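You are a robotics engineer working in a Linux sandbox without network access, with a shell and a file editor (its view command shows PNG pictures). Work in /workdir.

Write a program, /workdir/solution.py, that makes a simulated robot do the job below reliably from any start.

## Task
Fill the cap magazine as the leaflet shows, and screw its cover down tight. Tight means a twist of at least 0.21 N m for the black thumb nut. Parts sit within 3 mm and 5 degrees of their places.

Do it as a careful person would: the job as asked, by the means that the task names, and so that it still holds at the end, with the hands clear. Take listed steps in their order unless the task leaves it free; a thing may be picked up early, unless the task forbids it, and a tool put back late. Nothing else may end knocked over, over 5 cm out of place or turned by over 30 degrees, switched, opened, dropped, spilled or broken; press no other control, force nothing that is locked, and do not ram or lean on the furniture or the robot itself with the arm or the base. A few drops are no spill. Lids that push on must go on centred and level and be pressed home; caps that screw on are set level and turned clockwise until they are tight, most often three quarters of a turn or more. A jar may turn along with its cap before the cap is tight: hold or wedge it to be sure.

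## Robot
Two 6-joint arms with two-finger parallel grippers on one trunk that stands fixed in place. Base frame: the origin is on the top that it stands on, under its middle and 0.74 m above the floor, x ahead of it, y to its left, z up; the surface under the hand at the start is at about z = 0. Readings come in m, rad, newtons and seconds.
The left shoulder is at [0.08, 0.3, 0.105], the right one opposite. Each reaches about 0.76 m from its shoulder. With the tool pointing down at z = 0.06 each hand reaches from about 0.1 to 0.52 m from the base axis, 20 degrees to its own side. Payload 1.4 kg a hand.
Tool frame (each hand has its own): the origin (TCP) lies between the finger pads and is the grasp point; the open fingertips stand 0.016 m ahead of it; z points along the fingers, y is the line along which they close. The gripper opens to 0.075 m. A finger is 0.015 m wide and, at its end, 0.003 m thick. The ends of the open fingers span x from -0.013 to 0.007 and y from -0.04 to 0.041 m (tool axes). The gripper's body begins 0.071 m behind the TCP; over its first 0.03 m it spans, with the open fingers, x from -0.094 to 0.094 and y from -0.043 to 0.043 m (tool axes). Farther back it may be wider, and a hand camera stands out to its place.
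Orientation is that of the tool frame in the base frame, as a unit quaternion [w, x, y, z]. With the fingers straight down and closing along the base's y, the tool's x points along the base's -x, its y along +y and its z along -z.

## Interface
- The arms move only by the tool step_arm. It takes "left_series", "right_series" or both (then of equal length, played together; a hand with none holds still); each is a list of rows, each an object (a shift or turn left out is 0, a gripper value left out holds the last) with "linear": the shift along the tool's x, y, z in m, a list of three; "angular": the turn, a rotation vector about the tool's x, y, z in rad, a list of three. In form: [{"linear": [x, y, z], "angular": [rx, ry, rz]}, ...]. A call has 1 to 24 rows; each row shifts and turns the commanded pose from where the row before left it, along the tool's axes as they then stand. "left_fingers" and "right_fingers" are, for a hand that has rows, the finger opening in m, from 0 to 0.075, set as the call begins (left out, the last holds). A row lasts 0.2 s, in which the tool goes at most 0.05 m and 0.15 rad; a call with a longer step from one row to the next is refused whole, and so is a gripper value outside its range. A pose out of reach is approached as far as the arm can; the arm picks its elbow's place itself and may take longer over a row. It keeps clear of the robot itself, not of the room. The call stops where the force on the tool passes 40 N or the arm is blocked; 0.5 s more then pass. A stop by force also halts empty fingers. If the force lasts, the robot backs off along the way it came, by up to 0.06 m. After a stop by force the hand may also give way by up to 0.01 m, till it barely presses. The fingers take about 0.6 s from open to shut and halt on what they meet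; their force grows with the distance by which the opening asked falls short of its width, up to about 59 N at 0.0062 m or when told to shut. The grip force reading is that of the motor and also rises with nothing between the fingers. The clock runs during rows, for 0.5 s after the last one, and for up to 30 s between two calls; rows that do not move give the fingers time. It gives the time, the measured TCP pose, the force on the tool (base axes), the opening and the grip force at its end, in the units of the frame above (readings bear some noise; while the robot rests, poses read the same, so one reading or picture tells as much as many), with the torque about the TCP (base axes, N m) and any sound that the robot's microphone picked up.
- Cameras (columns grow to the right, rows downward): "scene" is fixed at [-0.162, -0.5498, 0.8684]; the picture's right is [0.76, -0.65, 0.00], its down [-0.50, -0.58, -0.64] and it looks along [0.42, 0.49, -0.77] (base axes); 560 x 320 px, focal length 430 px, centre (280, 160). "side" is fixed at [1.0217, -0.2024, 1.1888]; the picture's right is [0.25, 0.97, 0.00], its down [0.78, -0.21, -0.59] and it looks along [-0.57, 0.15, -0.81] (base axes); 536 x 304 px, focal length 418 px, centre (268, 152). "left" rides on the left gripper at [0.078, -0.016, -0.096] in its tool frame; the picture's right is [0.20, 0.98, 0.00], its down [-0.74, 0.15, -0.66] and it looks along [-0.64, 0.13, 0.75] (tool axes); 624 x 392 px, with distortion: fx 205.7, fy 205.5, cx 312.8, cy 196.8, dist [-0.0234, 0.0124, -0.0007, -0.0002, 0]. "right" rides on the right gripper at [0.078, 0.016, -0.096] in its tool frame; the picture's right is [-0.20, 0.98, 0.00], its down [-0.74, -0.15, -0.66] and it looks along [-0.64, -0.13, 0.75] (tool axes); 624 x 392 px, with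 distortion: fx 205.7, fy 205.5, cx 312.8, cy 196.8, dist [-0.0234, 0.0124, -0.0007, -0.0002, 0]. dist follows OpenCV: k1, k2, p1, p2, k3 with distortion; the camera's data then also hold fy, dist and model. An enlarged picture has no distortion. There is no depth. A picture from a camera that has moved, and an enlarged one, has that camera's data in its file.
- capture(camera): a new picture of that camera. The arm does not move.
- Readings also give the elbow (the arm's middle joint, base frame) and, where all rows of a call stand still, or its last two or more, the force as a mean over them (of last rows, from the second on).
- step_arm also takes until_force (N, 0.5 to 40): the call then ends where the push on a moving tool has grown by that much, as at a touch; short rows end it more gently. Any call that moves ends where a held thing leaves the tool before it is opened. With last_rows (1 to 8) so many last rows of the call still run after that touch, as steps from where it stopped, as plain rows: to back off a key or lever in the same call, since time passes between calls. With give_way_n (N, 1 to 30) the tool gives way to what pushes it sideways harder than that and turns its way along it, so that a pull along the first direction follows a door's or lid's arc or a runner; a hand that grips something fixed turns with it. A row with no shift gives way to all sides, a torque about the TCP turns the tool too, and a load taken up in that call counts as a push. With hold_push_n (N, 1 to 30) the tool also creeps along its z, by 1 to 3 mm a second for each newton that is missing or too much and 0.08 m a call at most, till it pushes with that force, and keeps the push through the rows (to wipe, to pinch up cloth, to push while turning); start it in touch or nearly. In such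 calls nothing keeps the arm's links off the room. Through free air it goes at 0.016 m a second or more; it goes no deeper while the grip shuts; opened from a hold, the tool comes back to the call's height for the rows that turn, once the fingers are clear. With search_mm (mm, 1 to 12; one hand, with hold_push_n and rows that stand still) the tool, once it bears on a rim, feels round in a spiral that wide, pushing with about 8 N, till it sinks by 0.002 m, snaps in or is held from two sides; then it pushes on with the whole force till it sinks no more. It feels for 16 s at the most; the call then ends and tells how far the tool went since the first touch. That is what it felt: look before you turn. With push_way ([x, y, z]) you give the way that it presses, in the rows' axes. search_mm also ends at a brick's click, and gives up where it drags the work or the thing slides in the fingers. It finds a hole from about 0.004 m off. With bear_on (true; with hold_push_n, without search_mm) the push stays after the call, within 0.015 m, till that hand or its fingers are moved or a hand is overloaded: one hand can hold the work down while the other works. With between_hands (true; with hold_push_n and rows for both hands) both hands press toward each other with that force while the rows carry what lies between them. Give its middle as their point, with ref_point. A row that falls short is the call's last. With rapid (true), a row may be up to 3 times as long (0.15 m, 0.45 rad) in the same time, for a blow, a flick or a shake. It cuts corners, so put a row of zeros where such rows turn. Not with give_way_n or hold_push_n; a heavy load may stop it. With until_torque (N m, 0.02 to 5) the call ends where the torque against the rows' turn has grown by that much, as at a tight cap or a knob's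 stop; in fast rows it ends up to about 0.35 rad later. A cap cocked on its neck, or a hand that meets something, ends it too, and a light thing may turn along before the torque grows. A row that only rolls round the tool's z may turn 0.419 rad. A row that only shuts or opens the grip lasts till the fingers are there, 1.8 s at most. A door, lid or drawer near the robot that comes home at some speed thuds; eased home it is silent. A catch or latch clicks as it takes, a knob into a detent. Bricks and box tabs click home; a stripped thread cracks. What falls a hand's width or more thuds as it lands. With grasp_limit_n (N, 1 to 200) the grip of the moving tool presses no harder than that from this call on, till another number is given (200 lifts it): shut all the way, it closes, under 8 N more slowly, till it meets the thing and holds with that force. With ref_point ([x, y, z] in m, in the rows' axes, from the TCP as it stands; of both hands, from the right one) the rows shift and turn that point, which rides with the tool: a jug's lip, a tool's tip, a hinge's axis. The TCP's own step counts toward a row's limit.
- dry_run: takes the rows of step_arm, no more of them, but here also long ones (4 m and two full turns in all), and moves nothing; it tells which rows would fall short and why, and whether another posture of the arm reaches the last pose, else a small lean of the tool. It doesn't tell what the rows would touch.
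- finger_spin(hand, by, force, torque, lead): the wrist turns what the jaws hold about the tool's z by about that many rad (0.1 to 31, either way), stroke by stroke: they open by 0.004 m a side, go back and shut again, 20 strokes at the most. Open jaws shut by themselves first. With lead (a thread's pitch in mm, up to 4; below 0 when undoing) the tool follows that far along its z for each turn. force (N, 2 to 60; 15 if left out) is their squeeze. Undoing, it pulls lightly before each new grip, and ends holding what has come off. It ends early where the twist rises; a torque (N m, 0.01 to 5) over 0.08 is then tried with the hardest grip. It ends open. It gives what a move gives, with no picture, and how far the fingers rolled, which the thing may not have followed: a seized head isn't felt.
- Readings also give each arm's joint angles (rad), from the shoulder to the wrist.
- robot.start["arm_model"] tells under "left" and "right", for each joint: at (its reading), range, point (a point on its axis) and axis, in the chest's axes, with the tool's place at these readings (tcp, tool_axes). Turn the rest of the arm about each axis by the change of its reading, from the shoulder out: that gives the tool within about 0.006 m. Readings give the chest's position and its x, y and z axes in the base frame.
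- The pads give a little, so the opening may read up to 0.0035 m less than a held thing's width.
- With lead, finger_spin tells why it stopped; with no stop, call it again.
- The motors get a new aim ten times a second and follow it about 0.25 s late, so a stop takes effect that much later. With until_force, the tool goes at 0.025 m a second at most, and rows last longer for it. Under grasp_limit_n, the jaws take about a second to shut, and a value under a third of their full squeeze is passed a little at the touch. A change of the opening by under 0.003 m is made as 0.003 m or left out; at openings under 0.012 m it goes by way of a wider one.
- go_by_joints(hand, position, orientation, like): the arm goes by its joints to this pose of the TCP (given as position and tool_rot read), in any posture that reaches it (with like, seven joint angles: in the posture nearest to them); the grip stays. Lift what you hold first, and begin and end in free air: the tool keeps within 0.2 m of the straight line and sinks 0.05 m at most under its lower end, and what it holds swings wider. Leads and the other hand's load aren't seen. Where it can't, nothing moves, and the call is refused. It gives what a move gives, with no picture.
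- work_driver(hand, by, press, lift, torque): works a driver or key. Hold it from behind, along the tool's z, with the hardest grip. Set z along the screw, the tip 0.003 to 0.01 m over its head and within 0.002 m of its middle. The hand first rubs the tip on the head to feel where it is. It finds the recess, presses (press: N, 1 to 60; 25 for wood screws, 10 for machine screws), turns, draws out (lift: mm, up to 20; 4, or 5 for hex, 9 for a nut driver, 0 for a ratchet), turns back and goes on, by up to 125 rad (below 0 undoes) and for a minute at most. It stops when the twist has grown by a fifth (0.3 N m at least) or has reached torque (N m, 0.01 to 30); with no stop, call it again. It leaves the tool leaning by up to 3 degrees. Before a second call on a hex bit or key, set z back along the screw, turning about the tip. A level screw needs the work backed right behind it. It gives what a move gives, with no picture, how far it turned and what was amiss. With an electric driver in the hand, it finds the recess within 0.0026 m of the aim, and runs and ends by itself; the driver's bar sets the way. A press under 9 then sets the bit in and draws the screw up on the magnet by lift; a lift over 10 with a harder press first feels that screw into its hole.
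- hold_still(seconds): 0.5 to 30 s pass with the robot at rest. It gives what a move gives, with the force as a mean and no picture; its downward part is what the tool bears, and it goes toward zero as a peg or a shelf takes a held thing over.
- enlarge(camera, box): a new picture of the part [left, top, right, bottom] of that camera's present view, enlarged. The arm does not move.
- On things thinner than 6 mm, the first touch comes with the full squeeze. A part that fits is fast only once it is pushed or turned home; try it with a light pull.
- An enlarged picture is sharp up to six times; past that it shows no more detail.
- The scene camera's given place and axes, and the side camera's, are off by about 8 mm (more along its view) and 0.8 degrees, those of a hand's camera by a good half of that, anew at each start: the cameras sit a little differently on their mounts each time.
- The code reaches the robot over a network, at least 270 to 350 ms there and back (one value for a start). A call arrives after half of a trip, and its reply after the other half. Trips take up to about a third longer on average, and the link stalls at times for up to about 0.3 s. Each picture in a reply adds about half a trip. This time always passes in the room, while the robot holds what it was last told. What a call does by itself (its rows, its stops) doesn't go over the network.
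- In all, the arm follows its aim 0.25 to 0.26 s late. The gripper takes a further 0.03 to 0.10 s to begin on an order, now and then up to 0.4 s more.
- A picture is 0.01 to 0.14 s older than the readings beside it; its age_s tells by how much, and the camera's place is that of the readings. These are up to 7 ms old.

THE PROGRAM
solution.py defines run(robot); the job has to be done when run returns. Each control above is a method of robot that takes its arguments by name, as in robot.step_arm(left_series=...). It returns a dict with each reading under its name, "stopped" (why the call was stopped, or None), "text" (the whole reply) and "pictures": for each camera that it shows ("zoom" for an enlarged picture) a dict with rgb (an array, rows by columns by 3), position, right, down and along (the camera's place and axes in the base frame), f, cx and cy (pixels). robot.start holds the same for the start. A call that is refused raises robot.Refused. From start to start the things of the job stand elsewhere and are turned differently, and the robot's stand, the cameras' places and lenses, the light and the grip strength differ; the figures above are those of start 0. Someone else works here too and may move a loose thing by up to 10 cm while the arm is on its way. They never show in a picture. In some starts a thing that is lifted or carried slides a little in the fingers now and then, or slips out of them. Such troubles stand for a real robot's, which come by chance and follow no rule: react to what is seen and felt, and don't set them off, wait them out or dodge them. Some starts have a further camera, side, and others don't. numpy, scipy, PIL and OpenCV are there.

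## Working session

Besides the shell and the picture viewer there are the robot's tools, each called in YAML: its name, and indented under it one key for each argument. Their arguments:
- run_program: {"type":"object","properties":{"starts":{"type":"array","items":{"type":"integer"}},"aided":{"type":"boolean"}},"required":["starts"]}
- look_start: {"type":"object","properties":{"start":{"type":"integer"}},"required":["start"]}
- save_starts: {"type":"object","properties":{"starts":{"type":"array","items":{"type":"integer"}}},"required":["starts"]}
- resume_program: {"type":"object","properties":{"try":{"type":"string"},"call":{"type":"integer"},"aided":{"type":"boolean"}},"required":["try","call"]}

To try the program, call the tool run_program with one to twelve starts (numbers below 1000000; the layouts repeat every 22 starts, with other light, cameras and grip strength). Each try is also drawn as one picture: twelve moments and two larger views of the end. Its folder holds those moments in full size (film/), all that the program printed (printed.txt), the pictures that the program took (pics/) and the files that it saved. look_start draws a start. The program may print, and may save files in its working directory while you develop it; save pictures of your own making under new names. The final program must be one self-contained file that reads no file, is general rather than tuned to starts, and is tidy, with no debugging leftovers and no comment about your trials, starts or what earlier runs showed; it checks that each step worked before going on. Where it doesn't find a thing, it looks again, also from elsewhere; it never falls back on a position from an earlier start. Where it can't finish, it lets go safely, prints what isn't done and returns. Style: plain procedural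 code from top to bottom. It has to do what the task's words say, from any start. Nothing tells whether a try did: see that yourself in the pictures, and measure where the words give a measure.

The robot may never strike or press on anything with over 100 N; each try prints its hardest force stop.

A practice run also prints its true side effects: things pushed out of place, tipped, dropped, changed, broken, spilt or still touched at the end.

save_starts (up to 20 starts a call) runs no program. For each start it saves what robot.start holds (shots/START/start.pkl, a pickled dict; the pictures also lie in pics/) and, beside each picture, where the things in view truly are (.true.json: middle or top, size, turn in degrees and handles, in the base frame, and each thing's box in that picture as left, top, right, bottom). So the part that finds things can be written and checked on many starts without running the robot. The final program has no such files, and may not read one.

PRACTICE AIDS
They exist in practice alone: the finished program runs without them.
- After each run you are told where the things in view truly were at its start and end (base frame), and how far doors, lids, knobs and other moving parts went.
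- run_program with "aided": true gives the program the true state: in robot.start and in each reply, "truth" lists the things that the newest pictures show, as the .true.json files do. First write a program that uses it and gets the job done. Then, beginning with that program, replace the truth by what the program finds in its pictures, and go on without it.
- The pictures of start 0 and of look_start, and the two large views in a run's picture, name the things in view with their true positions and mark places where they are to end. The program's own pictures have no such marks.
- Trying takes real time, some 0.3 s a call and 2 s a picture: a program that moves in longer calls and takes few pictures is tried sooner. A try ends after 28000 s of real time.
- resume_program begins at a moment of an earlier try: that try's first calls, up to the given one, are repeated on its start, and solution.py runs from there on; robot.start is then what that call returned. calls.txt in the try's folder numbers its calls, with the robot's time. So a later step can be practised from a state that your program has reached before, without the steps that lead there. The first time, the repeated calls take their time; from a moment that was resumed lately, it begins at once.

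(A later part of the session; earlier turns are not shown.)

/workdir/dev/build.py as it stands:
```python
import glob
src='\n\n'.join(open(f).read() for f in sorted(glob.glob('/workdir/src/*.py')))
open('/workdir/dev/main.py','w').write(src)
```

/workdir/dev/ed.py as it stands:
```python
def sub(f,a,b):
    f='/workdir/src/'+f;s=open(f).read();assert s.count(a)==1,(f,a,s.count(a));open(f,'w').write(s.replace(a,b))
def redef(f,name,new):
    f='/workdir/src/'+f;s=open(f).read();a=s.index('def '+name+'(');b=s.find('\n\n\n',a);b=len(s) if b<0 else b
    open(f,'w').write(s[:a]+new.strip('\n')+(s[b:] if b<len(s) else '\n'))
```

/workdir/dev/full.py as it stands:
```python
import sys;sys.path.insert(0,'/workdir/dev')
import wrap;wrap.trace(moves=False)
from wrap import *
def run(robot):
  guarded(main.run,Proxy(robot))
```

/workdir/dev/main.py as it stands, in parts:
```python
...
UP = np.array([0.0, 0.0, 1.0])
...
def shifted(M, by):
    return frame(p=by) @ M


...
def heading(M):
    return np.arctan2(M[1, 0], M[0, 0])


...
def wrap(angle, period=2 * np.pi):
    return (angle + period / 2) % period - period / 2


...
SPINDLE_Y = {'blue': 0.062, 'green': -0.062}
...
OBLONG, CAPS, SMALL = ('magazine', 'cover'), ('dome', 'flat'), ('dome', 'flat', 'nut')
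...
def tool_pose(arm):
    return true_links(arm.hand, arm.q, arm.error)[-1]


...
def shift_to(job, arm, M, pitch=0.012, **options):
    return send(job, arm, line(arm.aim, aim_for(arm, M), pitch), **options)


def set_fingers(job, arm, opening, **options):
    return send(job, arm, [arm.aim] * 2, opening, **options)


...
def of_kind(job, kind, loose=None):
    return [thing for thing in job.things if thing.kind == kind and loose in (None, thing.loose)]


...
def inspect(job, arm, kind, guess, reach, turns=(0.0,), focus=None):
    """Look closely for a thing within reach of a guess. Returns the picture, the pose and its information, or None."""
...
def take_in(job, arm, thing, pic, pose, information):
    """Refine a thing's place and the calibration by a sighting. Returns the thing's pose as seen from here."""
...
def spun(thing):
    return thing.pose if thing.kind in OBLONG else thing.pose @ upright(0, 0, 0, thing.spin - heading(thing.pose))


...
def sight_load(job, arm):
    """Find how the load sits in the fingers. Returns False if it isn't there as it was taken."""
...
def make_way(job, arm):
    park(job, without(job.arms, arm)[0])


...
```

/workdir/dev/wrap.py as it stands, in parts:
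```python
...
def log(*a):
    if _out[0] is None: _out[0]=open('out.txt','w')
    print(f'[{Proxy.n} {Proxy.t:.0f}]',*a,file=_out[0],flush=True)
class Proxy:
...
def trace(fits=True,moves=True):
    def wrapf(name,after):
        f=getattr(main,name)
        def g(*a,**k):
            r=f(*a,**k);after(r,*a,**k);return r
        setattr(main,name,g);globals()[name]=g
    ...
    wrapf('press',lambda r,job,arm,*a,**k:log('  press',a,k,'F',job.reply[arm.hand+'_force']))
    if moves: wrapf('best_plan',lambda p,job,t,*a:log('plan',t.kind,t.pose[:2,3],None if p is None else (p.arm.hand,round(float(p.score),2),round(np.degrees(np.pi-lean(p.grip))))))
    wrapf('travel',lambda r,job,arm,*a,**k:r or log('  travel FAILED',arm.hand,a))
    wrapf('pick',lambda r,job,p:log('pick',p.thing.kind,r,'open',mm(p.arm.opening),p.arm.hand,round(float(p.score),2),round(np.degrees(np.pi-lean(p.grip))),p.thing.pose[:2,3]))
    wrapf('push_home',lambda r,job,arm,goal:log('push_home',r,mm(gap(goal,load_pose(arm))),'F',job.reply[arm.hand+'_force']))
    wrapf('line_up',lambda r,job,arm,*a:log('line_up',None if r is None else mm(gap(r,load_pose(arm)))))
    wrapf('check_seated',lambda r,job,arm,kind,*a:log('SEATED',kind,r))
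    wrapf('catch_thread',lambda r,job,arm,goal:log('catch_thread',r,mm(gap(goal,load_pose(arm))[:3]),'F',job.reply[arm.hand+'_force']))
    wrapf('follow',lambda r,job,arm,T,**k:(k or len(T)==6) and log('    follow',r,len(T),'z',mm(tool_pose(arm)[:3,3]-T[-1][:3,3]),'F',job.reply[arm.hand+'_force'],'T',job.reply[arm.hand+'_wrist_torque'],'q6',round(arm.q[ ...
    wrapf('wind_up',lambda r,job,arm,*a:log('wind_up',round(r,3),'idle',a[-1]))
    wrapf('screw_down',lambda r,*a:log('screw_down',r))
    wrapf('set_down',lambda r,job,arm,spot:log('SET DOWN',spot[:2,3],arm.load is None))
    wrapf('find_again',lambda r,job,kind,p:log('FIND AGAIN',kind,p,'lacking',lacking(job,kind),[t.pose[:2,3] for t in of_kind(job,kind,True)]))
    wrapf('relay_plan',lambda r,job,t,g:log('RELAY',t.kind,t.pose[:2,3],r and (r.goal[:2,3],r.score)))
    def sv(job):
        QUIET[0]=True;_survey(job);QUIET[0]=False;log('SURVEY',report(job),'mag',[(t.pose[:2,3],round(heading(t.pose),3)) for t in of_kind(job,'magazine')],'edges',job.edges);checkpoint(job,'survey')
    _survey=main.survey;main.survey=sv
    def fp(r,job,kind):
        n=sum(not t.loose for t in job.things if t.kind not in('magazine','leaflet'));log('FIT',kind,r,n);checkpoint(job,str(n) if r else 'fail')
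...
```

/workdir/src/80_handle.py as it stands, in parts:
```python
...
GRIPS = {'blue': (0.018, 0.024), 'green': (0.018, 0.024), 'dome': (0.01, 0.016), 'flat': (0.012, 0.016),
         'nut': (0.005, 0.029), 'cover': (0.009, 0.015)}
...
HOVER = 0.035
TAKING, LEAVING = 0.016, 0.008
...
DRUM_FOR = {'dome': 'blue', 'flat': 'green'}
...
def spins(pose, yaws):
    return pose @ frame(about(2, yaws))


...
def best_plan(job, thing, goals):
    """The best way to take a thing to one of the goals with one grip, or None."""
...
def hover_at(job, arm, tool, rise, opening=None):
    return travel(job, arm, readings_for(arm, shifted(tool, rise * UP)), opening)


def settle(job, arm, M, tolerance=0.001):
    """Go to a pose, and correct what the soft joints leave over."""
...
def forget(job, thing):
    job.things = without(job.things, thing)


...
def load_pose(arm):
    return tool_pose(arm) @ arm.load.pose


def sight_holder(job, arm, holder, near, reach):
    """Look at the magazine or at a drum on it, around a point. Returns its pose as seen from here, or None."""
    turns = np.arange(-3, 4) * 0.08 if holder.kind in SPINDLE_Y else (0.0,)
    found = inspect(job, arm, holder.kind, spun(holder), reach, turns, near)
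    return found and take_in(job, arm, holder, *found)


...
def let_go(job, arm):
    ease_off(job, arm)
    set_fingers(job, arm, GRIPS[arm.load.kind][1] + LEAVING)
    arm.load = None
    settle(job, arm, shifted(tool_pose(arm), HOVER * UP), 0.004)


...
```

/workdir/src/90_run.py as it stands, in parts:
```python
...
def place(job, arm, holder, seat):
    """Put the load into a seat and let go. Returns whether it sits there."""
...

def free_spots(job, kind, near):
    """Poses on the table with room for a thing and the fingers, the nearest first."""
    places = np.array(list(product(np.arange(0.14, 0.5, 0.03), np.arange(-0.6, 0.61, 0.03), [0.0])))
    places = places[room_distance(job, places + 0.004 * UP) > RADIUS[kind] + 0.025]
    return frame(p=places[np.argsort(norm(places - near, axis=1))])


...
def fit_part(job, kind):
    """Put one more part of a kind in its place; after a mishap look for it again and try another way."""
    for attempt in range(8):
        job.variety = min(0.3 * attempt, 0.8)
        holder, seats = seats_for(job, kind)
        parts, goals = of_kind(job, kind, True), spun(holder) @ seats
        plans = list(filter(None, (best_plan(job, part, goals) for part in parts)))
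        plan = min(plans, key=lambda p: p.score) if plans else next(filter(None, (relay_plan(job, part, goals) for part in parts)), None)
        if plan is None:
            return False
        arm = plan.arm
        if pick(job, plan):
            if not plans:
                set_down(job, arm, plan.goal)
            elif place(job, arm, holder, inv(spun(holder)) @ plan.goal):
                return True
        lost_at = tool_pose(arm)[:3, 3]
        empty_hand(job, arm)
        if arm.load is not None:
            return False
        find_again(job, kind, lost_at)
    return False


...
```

View /tmp/m.png

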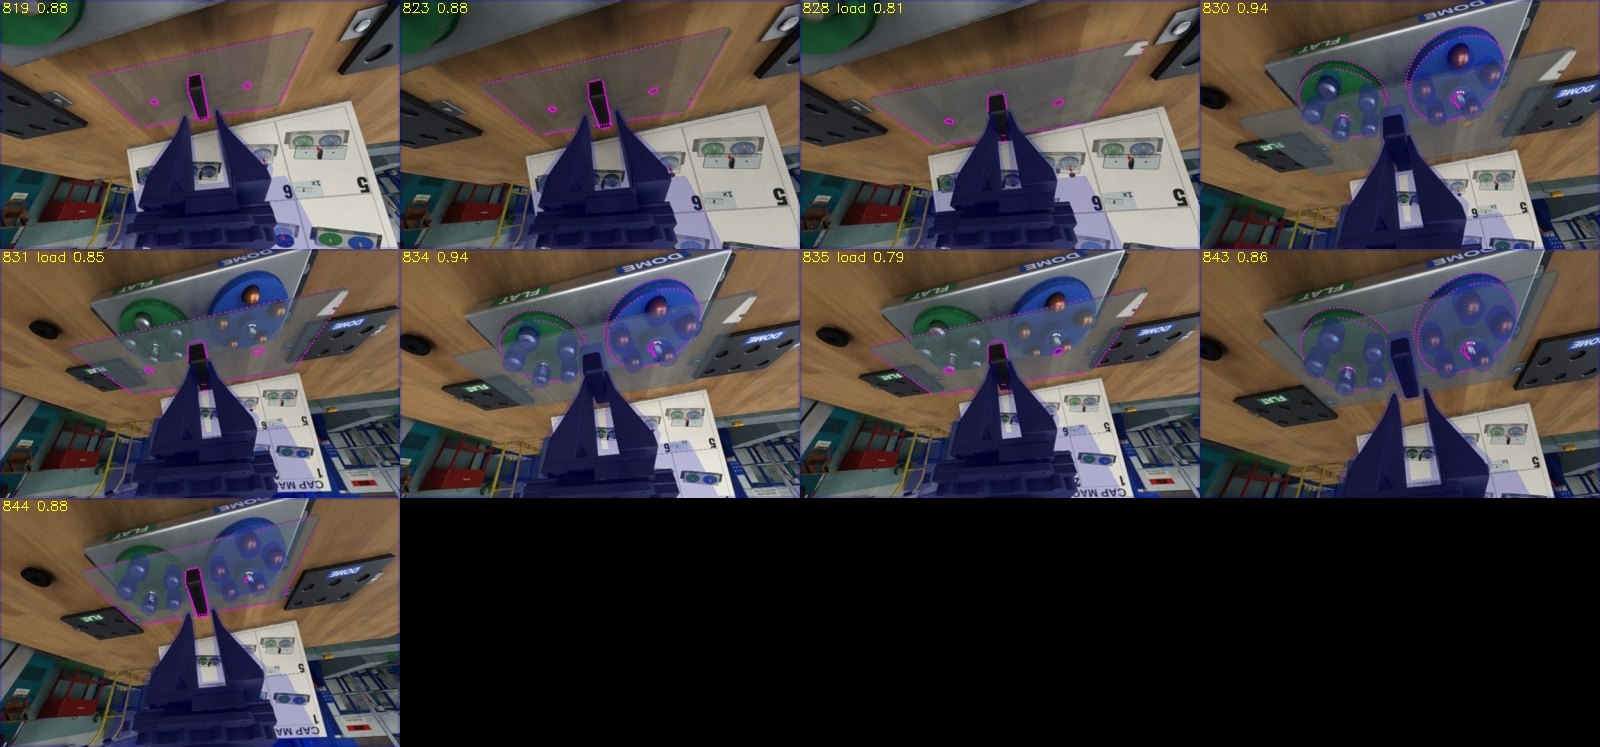

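```bash
cd /workdir && python3 - <<'E'
import sys;sys.path.insert(0,'dev')
from ed import *
redef('80_handle.py','pick','''
def grasp(job, plan):
    """Come down on a thing as planned, looking twice, and shut the fingers. Returns whether it got that far."""
    arm, thing, kind = plan.arm, plan.thing, plan.thing.kind
    make_way(job, arm)
    if not hover_at(job, arm, spun(thing) @ plan.grip, HOVER, GRIPS[kind][1] + TAKING):
        return False
    pose, facing = spun(thing), heading(spun(thing))
    for reach, rise in ((0.012, 0.02), (0.005, 0.0)):
        found = inspect(job, arm, kind, pose, reach, np.arange(-2, 3) * 0.05 if kind not in SMALL else (0.0,))
        if found is None:
            if thing.loose:
                forget(job, thing)
            return False
        pose = take_in(job, arm, thing, *found)
        settle(job, arm, shifted(spins(pose, 0 if kind == 'cover' else facing - heading(pose)) @ plan.grip, rise * UP))
    set_fingers(job, arm, 0.0)
    arm.load = SimpleNamespace(kind=kind, pose=inv(tool_pose(arm)) @ pose)
    arm.load.pose[1, 3] = 0
    return True


def pick(job, plan):
    """Take a thing up as planned. Returns whether the hand holds it."""
    if not grasp(job, plan):
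        return False
    arm = plan.arm
    forget(job, plan.thing)
    shift_to(job, arm, shifted(tool_pose(arm), HOVER * UP))
    return abs(arm.opening - GRIPS[arm.load.kind][1]) < 0.004 and sight_load(job, arm)
''')
sub('90_run.py','''def free_spots(''','''def askew(job, drum):
    return wrap(drum.spin - heading(of_kind(job, 'magazine')[0].pose) - np.pi, 2 * np.pi / 5)


def true_up(job, drum):
    """Turn a drum on its spindle until a pocket faces the front, as on the leaflet."""
    for _ in range(3):
        plan = abs(askew(job, drum)) > 0.035 and best_plan(job, drum, [spun(drum)])
        if plan and grasp(job, plan):
            settle(job, plan.arm, spins(load_pose(plan.arm), -askew(job, drum)) @ inv(plan.arm.load.pose))
            let_go(job, plan.arm)
            sight_holder(job, plan.arm, drum, None, 0.005)


def free_spots(''')
sub('90_run.py','''            elif place(job, arm, holder, inv(spun(holder)) @ plan.goal):
''','''            elif place(job, arm, holder, inv(spun(holder)) @ plan.goal):
                for drum in of_kind(job, DRUM_FOR.get(kind, kind), False) if kind in (*CAPS, *SPINDLE_Y) else []:
                    true_up(job, drum)
''')
s=open('dev/wrap.py').read()
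s=s.replace("""    wrapf('screw_down',""","""    wrapf('grasp',lambda r,job,p:p.thing.loose or log('TRUE_UP',r,p.thing.kind,askew(job,p.thing)))
    wrapf('screw_down',""")
s=s.replace("(k or len(T)==6) and log(","(k and not r or len(T)==6) and log(")
open('dev/wrap.py','w').write(s)
E
python3 dev/build.py; cp dev/full.py solution.py; cat > dev/sum.sh <<'E'
for d in /workdir/runs/$1*; do echo "== $(basename $d) $(tail -1 $d/out.txt | cut -c1-40)"; grep -E "SURVEY" $d/out.txt | sed 's/SURVEY.*|/SURVEY/;s/mag .*//' ; grep -E "SOUND|CRASH|Error|False|FAILED|press|RELAY|FIND|None|TRUE_UP|wind_up|STOP" $d/out.txt | grep -vE "torque grew|follow False|it sank" | sed 's/np.float64//g;s/array//g;s/  */ /g'| cut -c1-${2:-130} | head -${3:-16}; done
E
```

```text
(no output)
```

run_program:
  starts: [8,9,10,13,14,18]

```text
start 8: the program ran to its end; ended at 1191 s after 876 calls; force stops 0; side effects: none; picture: runs/024_start8/film.png
truly, at the start (base frame, m): blue drum middle [0.587, 0.386, 0.015], turned 114.0 degrees; domed weld cap middle [0.237, 0.277, 0.011], turned -99.0 degrees; domed weld cap middle [0.491, 0.257, 0.011], turned 12.0 degrees; domed weld cap middle [0.132, 0.197, 0.011], turned 42.0 degrees; domed weld cap middle [0.335, 0.456, 0.011], turned -148.0 degrees; domed weld cap middle [0.442, 0.233, 0.011], turned -117.0 degrees; green drum middle [0.177, -0.09, 0.015], turned -124.0 degrees; flat weld cap middle [0.293, -0.257, 0.011], turned 170.0 degrees; flat weld cap middle [0.536, -0.2, 0.011], turned 150.0 degrees; flat weld cap middle [0.061, -0.095, 0.011], turned -90.0 degrees; flat weld cap middle [0.318, -0.121, 0.011], turned 107.0 degrees; flat weld cap middle [0.287, -0.217, 0.011], turned 41.0 degrees; clear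 magazine cover middle [0.473, 0.075, 0.013], turned -91.0 degrees; black thumb nut middle [0.2, 0.03, 0.008], turned 47.0 degrees; black thumb nut middle [0.506, -0.103, 0.008], turned -22.0 degrees; leaflet middle [0.647, 0.075, 0.133], turned -92.0 degrees
truly, at the end (base frame, m): blue drum middle [0.3, 0.162, 0.045], turned 54.0 degrees; domed weld cap middle [0.29, 0.194, 0.046], turned -87.0 degrees; domed weld cap middle [0.328, 0.142, 0.046], turned -12.0 degrees; domed weld cap middle [0.266, 0.161, 0.046], turned 50.0 degrees; domed weld cap middle [0.29, 0.129, 0.046], turned 117.0 degrees; domed weld cap middle [0.328, 0.182, 0.046], turned -104.0 degrees; green drum middle [0.3, 0.038, 0.045], turned -90.0 degrees; flat weld cap middle [0.289, 0.071, 0.046], turned -136.0 degrees; flat weld cap middle [0.266, 0.039, 0.046], turned -163.0 degrees; flat weld cap middle [0.327, 0.058, 0.046], turned -14.0 degrees; flat weld cap middle [0.327, 0.019, 0.046], turned 123.0 degrees; flat weld cap middle [0.289, 0.006, 0.046], turned 67.0 degrees; clear magazine cover middle [0.3, 0.1, 0.074], turned -90.0 degrees; black thumb nut middle [0.3, 0.162, 0.072], turned -144.0 degrees; black thumb nut middle [0.3, 0.038, 0.072], turned 62.0 degrees; gate bolt middle [0.537, -0.548, 0.36], slid to 0.0 (shut 0.0, open 0.05)
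truly, parts that move: gate bolt slides from 0 (shut) to 50 (open) mm: 0 at the start, 0 to 0 on the way, 0 at the end
Not done: [] 0

start 9: the program ran to its end; ended at 1176 s after 853 calls; force stops 0; side effects: none; picture: runs/024_start9/film.png
truly, at the start (base frame, m): blue drum middle [0.061, 0.126, 0.015], turned -174.0 degrees; domed weld cap middle [0.498, 0.263, 0.011], turned 30.0 degrees; domed weld cap middle [0.378, 0.377, 0.011], turned 60.0 degrees; domed weld cap middle [0.194, 0.144, 0.011], turned 59.0 degrees; domed weld cap middle [0.157, 0.12, 0.011], turned 66.0 degrees; domed weld cap middle [0.489, 0.173, 0.011], turned -177.0 degrees; green drum middle [0.334, -0.402, 0.015], turned 149.0 degrees; flat weld cap middle [0.169, 0.019, 0.011], turned -26.0 degrees; flat weld cap middle [0.19, -0.113, 0.011], turned -11.0 degrees; flat weld cap middle [0.511, -0.36, 0.011], turned 12.0 degrees; flat weld cap middle [0.265, -0.2, 0.011], turned -94.0 degrees; flat weld cap middle [0.175, -0.071, 0.011], turned 28.0 degrees; clear magazine cover middle [0.452, -0.028, 0.013], turned -96.0 degrees; black thumb nut middle [0.129, -0.16, 0.008], turned -170.0 degrees; black thumb nut middle [0.307, -0.192, 0.008], turned -9.0 degrees; leaflet middle [0.644, -0.026, 0.133], turned -90.0 degrees
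truly, at the end (base frame, m): blue drum middle [0.3, 0.062, 0.045], turned -90.0 degrees; domed weld cap middle [0.29, 0.029, 0.046], turned -33.0 degrees; domed weld cap middle [0.328, 0.081, 0.046], turned 52.0 degrees; domed weld cap middle [0.266, 0.061, 0.046], turned 99.0 degrees; domed weld cap middle [0.328, 0.041, 0.046], turned 94.0 degrees; domed weld cap middle [0.29, 0.094, 0.046], turned 141.0 degrees; green drum middle [0.3, -0.062, 0.045], turned -162.0 degrees; flat weld cap middle [0.289, -0.094, 0.046], turned -49.0 degrees; flat weld cap middle [0.29, -0.029, 0.046], turned 5.0 degrees; flat weld cap middle [0.266, -0.061, 0.046], turned 64.0 degrees; flat weld cap middle [0.327, -0.041, 0.046], turned -69.0 degrees; flat weld cap middle [0.327, -0.081, 0.046], turned -17.0 degrees; clear magazine cover middle [0.301, 0.0, 0.074], turned -90.0 degrees; black thumb nut middle [0.3, -0.062, 0.072], turned -99.0 degrees; black thumb nut middle [0.3, 0.062, 0.072], turned 83.0 degrees
Not done: [] 0

start 10: the program ran to its end; ended at 1168 s after 813 calls; force stops 0; side effects: none; picture: runs/024_start10/film.png
truly, at the start (base frame, m): blue drum middle [0.012, 0.128, 0.015], turned -131.0 degrees; domed weld cap middle [0.53, 0.331, 0.011], turned 89.0 degrees; domed weld cap middle [0.454, 0.286, 0.011], turned -45.0 degrees; domed weld cap middle [0.54, 0.287, 0.011], turned 10.0 degrees; domed weld cap middle [0.426, 0.227, 0.011], turned -121.0 degrees; domed weld cap middle [0.144, 0.102, 0.011], turned 128.0 degrees; green drum middle [0.195, -0.217, 0.015], turned 168.0 degrees; flat weld cap middle [-0.001, -0.181, 0.011], turned -108.0 degrees; flat weld cap middle [0.101, -0.002, 0.011], turned 91.0 degrees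; flat weld cap middle [0.276, -0.341, 0.011], turned 32.0 degrees; flat weld cap middle [0.21, -0.31, 0.011], turned -16.0 degrees; flat weld cap middle [0.45, -0.288, 0.011], turned -22.0 degrees; clear magazine cover middle [0.376, 0.058, 0.013], turned -91.0 degrees; black thumb nut middle [0.484, -0.243, 0.008], turned 168.0 degrees; black thumb nut middle [0.153, -0.097, 0.008], turned 86.0 degrees; leaflet middle [0.573, 0.026, 0.133], turned -93.0 degrees
truly, at the end (base frame, m): blue drum middle [0.25, 0.112, 0.045], turned -91.0 degrees; domed weld cap middle [0.24, 0.144, 0.046], turned 43.0 degrees; domed weld cap middle [0.239, 0.08, 0.046], turned -112.0 degrees; domed weld cap middle [0.277, 0.091, 0.046], turned 15.0 degrees; domed weld cap middle [0.279, 0.131, 0.046], turned -110.0 degrees; domed weld cap middle [0.217, 0.113, 0.046], turned -177.0 degrees; green drum middle [0.25, -0.012, 0.045], turned -161.0 degrees; flat weld cap middle [0.241, -0.045, 0.046], turned -147.0 degrees; flat weld cap middle [0.217, -0.013, 0.046], turned 28.0 degrees; flat weld cap middle [0.278, -0.031, 0.046], turned 49.0 degrees; flat weld cap middle [0.239, 0.02, 0.046], turned 79.0 degrees; flat weld cap middle [0.277, 0.009, 0.046], turned 32.0 degrees; clear magazine cover middle [0.25, 0.05, 0.074], turned -90.0 degrees; black thumb nut middle [0.25, -0.012, 0.072], turned -56.0 degrees; black thumb nut middle [0.25, 0.112, 0.072], turned -174.0 degrees
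Not done: [] 0

start 13: the program ran to its end; ended at 1179 s after 844 calls; force stops 0; side effects: none; picture: runs/024_start13/film.png
truly, at the start (base frame, m): blue drum middle [0.185, -0.108, 0.015], turned 93.0 degrees; domed weld cap middle [0.377, 0.074, 0.011], turned -148.0 degrees; domed weld cap middle [0.474, -0.149, 0.011], turned -139.0 degrees; domed weld cap middle [0.174, -0.232, 0.011], turned -65.0 degrees; domed weld cap middle [0.534, -0.005, 0.011], turned -1.0 degrees; domed weld cap middle [0.244, 0.026, 0.011], turned 126.0 degrees; green drum middle [0.299, -0.526, 0.015], turned -80.0 degrees; flat weld cap middle [0.098, -0.481, 0.011], turned -58.0 degrees; flat weld cap middle [0.133, -0.57, 0.011], turned 168.0 degrees; flat weld cap middle [0.158, -0.277, 0.011], turned -25.0 degrees; flat weld cap middle [0.522, -0.479, 0.011], turned 7.0 degrees; clear magazine cover middle [0.46, -0.311, 0.013], turned -92.0 degrees; black thumb nut middle [0.331, -0.63, 0.008], turned -77.0 degrees; black thumb nut middle [0.431, -0.669, 0.008], turned -164.0 degrees; leaflet middle [0.662, -0.283, 0.133], turned -88.0 degrees
truly, at the end (base frame, m): blue drum middle [0.3, -0.238, 0.045], turned 55.0 degrees; domed weld cap middle [0.328, -0.217, 0.046], turned 180.0 degrees; domed weld cap middle [0.266, -0.238, 0.046], turned -135.0 degrees; domed weld cap middle [0.29, -0.205, 0.046], turned 130.0 degrees; green drum middle [0.3, -0.362, 0.045], turned -18.0 degrees; flat weld cap middle [0.327, -0.341, 0.046], turned 19.0 degrees; flat weld cap middle [0.29, -0.394, 0.046], turned 169.0 degrees; flat weld cap middle [0.328, -0.382, 0.046], turned -138.0 degrees; flat weld cap middle [0.29, -0.329, 0.046], turned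 20.0 degrees; flat weld cap middle [0.267, -0.361, 0.046], turned 12.0 degrees; clear magazine cover middle [0.301, -0.3, 0.074], turned -90.0 degrees; black thumb nut middle [0.3, -0.362, 0.072], turned 24.0 degrees; black thumb nut middle [0.3, -0.238, 0.072], turned 88.0 degrees
Not done: [] 0

start 14: the program ran to its end; ended at 453 s after 470 calls; force stops 0; side effects: none; picture: runs/024_start14/film.png
truly, at the start (base frame, m): blue drum middle [0.561, 0.397, 0.015], turned -99.0 degrees; domed weld cap middle [0.319, 0.511, 0.011], turned -120.0 degrees; domed weld cap middle [0.267, 0.371, 0.011], turned 141.0 degrees; domed weld cap middle [0.148, 0.168, 0.011], turned -73.0 degrees; domed weld cap middle [0.169, 0.231, 0.011], turned -118.0 degrees; domed weld cap middle [0.118, 0.403, 0.011], turned -63.0 degrees; green drum middle [0.316, -0.328, 0.015], turned -3.0 degrees; flat weld cap middle [0.141, -0.016, 0.011], turned 80.0 degrees; flat weld cap middle [0.241, -0.114, 0.011], turned -122.0 degrees; flat weld cap middle [0.1, 0.031, 0.011], turned 142.0 degrees; flat weld cap middle [0.377, -0.242, 0.011], turned -159.0 degrees; flat weld cap middle [0.498, -0.183, 0.011], turned 4.0 degrees; clear magazine cover middle [0.441, 0.115, 0.013], turned -88.0 degrees; black thumb nut middle [0.223, 0.006, 0.008], turned -6.0 degrees; black thumb nut middle [0.52, -0.258, 0.008], turned 178.0 degrees; leaflet middle [0.641, 0.063, 0.133], turned -91.0 degrees
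truly, at the end (base frame, m): blue drum middle [0.3, 0.162, 0.045], turned -162.0 degrees; domed weld cap middle [0.319, 0.511, 0.011], turned -120.0 degrees; domed weld cap middle [0.267, 0.371, 0.011], turned 141.0 degrees; domed weld cap middle [0.148, 0.168, 0.011], turned -73.0 degrees; domed weld cap middle [0.169, 0.231, 0.011], turned -118.0 degrees; domed weld cap middle [0.118, 0.403, 0.011], turned -63.0 degrees; green drum middle [0.3, 0.038, 0.045], turned 54.0 degrees; flat weld cap middle [0.141, -0.016, 0.011], turned 80.0 degrees; flat weld cap middle [0.241, -0.114, 0.011], turned -122.0 degrees; flat weld cap middle [0.1, 0.031, 0.011], turned 142.0 degrees; flat weld cap middle [0.377, -0.242, 0.011], turned -159.0 degrees; flat weld cap middle [0.498, -0.183, 0.011], turned 4.0 degrees; clear magazine cover middle [0.441, 0.115, 0.013], turned -88.0 degrees; black thumb nut middle [0.223, 0.006, 0.008], turned -6.0 degrees; black thumb nut middle [0.52, -0.258, 0.008], turned 178.0 degrees
Not done: ['dome', 'dome', 'dome', 'dome', 'dome', 'flat', 'flat', 'flat', 'flat', 'flat', 'cover', 'nut', 'nut'] 0

start 18: the program ran to its end; ended at 549 s after 471 calls; force stops 0; side effects: none; picture: runs/024_start18/film.png
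truly, at the start (base frame, m): blue drum middle [0.227, -0.064, 0.015], turned -35.0 degrees; domed weld cap middle [0.176, -0.259, 0.011], turned -135.0 degrees; domed weld cap middle [0.532, 0.023, 0.011], turned -160.0 degrees; domed weld cap middle [0.473, -0.168, 0.011], turned -112.0 degrees; green drum middle [0.129, -0.543, 0.015], turned -112.0 degrees; flat weld cap middle [0.198, -0.375, 0.011], turned -107.0 degrees; flat weld cap middle [0.217, -0.317, 0.011], turned -130.0 degrees; flat weld cap middle [0.48, -0.654, 0.011], turned -23.0 degrees; flat weld cap middle [0.068, -0.661, 0.011], turned -109.0 degrees; flat weld cap middle [0.229, -0.549, 0.011], turned -108.0 degrees; clear magazine cover middle [0.428, -0.321, 0.013], turned -95.0 degrees; black thumb nut middle [0.305, -0.723, 0.008], turned 173.0 degrees; black thumb nut middle [0.351, -0.653, 0.008], turned 148.0 degrees; leaflet middle [0.648, -0.326, 0.133], turned -93.0 degrees
truly, at the end (base frame, m): blue drum middle [0.3, -0.238, 0.045], turned -89.0 degrees; domed weld cap middle [0.328, -0.217, 0.046], turned -107.0 degrees; domed weld cap middle [0.574, -0.027, 0.011], turned -158.0 degrees; domed weld cap middle [0.29, -0.27, 0.046], turned 144.0 degrees; domed weld cap middle [0.267, -0.238, 0.046], turned -25.0 degrees; domed weld cap middle [0.328, -0.257, 0.046], turned -130.0 degrees; green drum middle [0.3, -0.362, 0.045], turned -89.0 degrees; flat weld cap middle [0.198, -0.375, 0.011], turned -107.0 degrees; flat weld cap middle [0.217, -0.317, 0.011], turned -130.0 degrees; flat weld cap middle [0.48, -0.654, 0.011], turned -23.0 degrees; flat weld cap middle [0.068, -0.661, 0.011], turned -109.0 degrees; flat weld cap middle [0.229, -0.549, 0.011], turned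 -108.0 degrees; clear magazine cover middle [0.428, -0.321, 0.013], turned -95.0 degrees; black thumb nut middle [0.305, -0.723, 0.008], turned 173.0 degrees; black thumb nut middle [0.351, -0.653, 0.008], turned 148.0 degrees
Not done: ['dome', 'flat', 'flat', 'flat', 'flat', 'flat', 'cover', 'nut', 'nut'] 0
```

```bash
cd /workdir; bash dev/sum.sh 024
```

```text
== 024_start10 [812 1163] CHECKPOINT 15 812
[230 206] SURVEY {} 
[710 931] wind_up 0.28 idle 0.11
[808 1160] wind_up 0.325 idle 0.095
== 024_start13 [843 1172] CHECKPOINT 15 843
[240 209] SURVEY {} 
[325 328] press (8,) {'search_mm': 4} F [0.6, -0.4, -0.5]
[334 340] pick dome False open 32.2 right 0.73 16 [0.377 0.072]
[339 351] FIND AGAIN dome [0.374 0.068 0.064] lacking False [([0.243, 0.025]), ([ 0.171, -0.234]), ([ 0.475, -0.152]), ([0.424, 0.
[475 522] pick flat False open 0.0 right 0.67 0 [ 0.153 -0.278]
[482 524] FIND AGAIN flat [ 0.154 -0.277 0.093] lacking False [([ 0.516, -0.484]), ([ 0.159, -0.494]), ([ 0.091, -0.481]), ([ 0.12
[746 954] wind_up 0.275 idle 0.055
[839 1170] wind_up 0.27 idle 0.08
== 024_start14 [469 451] CHECKPOINT fail 469
[392 335] SURVEY {} 
[462 439] travel FAILED left (([ 1.064, -0.58 , 2.473, 1.155, 0.12 , 0.477]), 0.032)
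[462 439] pick dome False open 32.0 left 0.73 8 [0.123 0.403]
[462 439] FIND AGAIN dome [0.122 0.402 0.074] lacking False [([0.174, 0.229]), ([0.153, 0.167]), ([0.273, 0.37 ]), ([0.326, 0.511]
[463 441] travel FAILED left (([ 1.185, -0.446, 2.427, 1.188, 0.054, 0.536]), 0.032)
[463 441] pick dome False open 32.0 left 0.64 0 [0.123 0.403]
[463 441] FIND AGAIN dome [0.122 0.402 0.074] lacking False [([0.174, 0.229]), ([0.153, 0.167]), ([0.273, 0.37 ]), ([0.326, 0.511]
[464 443] travel FAILED left (([ 1.084, -0.585, 2.475, 1.169, 0.138, 0.631]), 0.032)
[464 443] pick dome False open 32.0 left 0.67 8 [0.123 0.403]
[464 443] FIND AGAIN dome [0.122 0.402 0.074] lacking False [([0.174, 0.229]), ([0.153, 0.167]), ([0.273, 0.37 ]), ([0.326, 0.511]
[465 444] travel FAILED left (([ 1.064, -0.58 , 2.473, 1.155, 0.12 , 0.477]), 0.032)
[465 444] pick dome False open 32.0 left 0.66 8 [0.123 0.403]
[465 444] FIND AGAIN dome [0.122 0.402 0.074] lacking False [([0.174, 0.229]), ([0.153, 0.167]), ([0.273, 0.37 ]), ([0.326, 0.511]
[466 446] travel FAILED left (([ 1.064, -0.58 , 2.473, 1.155, 0.12 , 0.477]), 0.032)
[466 446] pick dome False open 32.0 left 0.68 8 [0.123 0.403]
[466 446] FIND AGAIN dome [0.122 0.402 0.074] lacking False [([0.174, 0.229]), ([0.153, 0.167]), ([0.273, 0.37 ]), ([0.326, 0.511]
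[467 448] travel FAILED left (([ 1.102, -0.59 , 2.476, 1.187, 0.155, 0.788]), 0.032)
== 024_start18 [470 542] CHECKPOINT fail 470
[245 237] SURVEY {} 
[258 260] STOP step_arm stopped in row 4 (right hand): the held thing left the tool; the commanded pose is now the measured one
[258 260] pick blue False open 0.0 right 0.72 16 [ 0.231 -0.06 ]
[261 263] FIND AGAIN blue [ 0.23 -0.066 0.067] lacking False [([ 0.234, -0.067])]
[271 278] STOP step_arm stopped in row 4 (right hand): the held thing left the tool; the commanded pose is now the measured one
[271 278] pick blue False open 0.0 right 0.69 16 [ 0.233 -0.066]
[274 281] FIND AGAIN blue [ 0.231 -0.07 0.066] lacking False [([ 0.228, -0.07 ])]
[343 378] pick dome False open 32.0 left 0.45 29 [0.536 0.033]
[346 381] FIND AGAIN dome [0.528 0.038 0.063] lacking False [([0.288, 0.036]), ([0.231, 0.078]), ([ 0.183, -0.259]), ([ 0.484, -0.
[470 542] RELAY dome [ 0.581 -0.015] None
[470 542] FIT dome False 6
== 024_start8 [875 1185] CHECKPOINT 15 875
[240 194] SURVEY {} 
[377 364] pick dome False open 0.0 left 0.86 8 [0.236 0.279]
[380 366] FIND AGAIN dome [0.234 0.279 0.074] lacking False [([0.443, 0.237]), ([0.331, 0.462]), ([0.235, 0.279])]
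[419 411] pick dome False open 0.0 left 0.85 8 [0.236 0.279]
[422 413] FIND AGAIN dome [0.235 0.28 0.075] lacking False [([0.331, 0.462]), ([0.235, 0.279])]
[598 643] press (8,) {'search_mm': 4} F [-1.9, 0.6, 0.5]
[667 735] press (8,) {'search_mm': 4} F [0.2, 0.8, -0.5]
[753 936] wind_up 0.405 idle 0.095
[757 939] RELAY nut [ 0.514 -0.099] (([ 0.32, -0.09]), (0.6553865592497347))
[779 971] FIND AGAIN nut [ 0.315 -0.093 0.049] lacking False [([ 0.321, -0.09 ])]
[870 1181] wind_up 0.335 idle 0.095
== 024_start9 [851 1167] CHECKPOINT 15 851
[240 214] SURVEY {} 
[668 747] catch_thread False [ 0.8 -1.2 16.5] F [-0.1, -0.6, -1.3]
[746 942] wind_up 0.365 idle 0.08499999999999999
[846 1163] wind_up 0.31 idle 0.07
```

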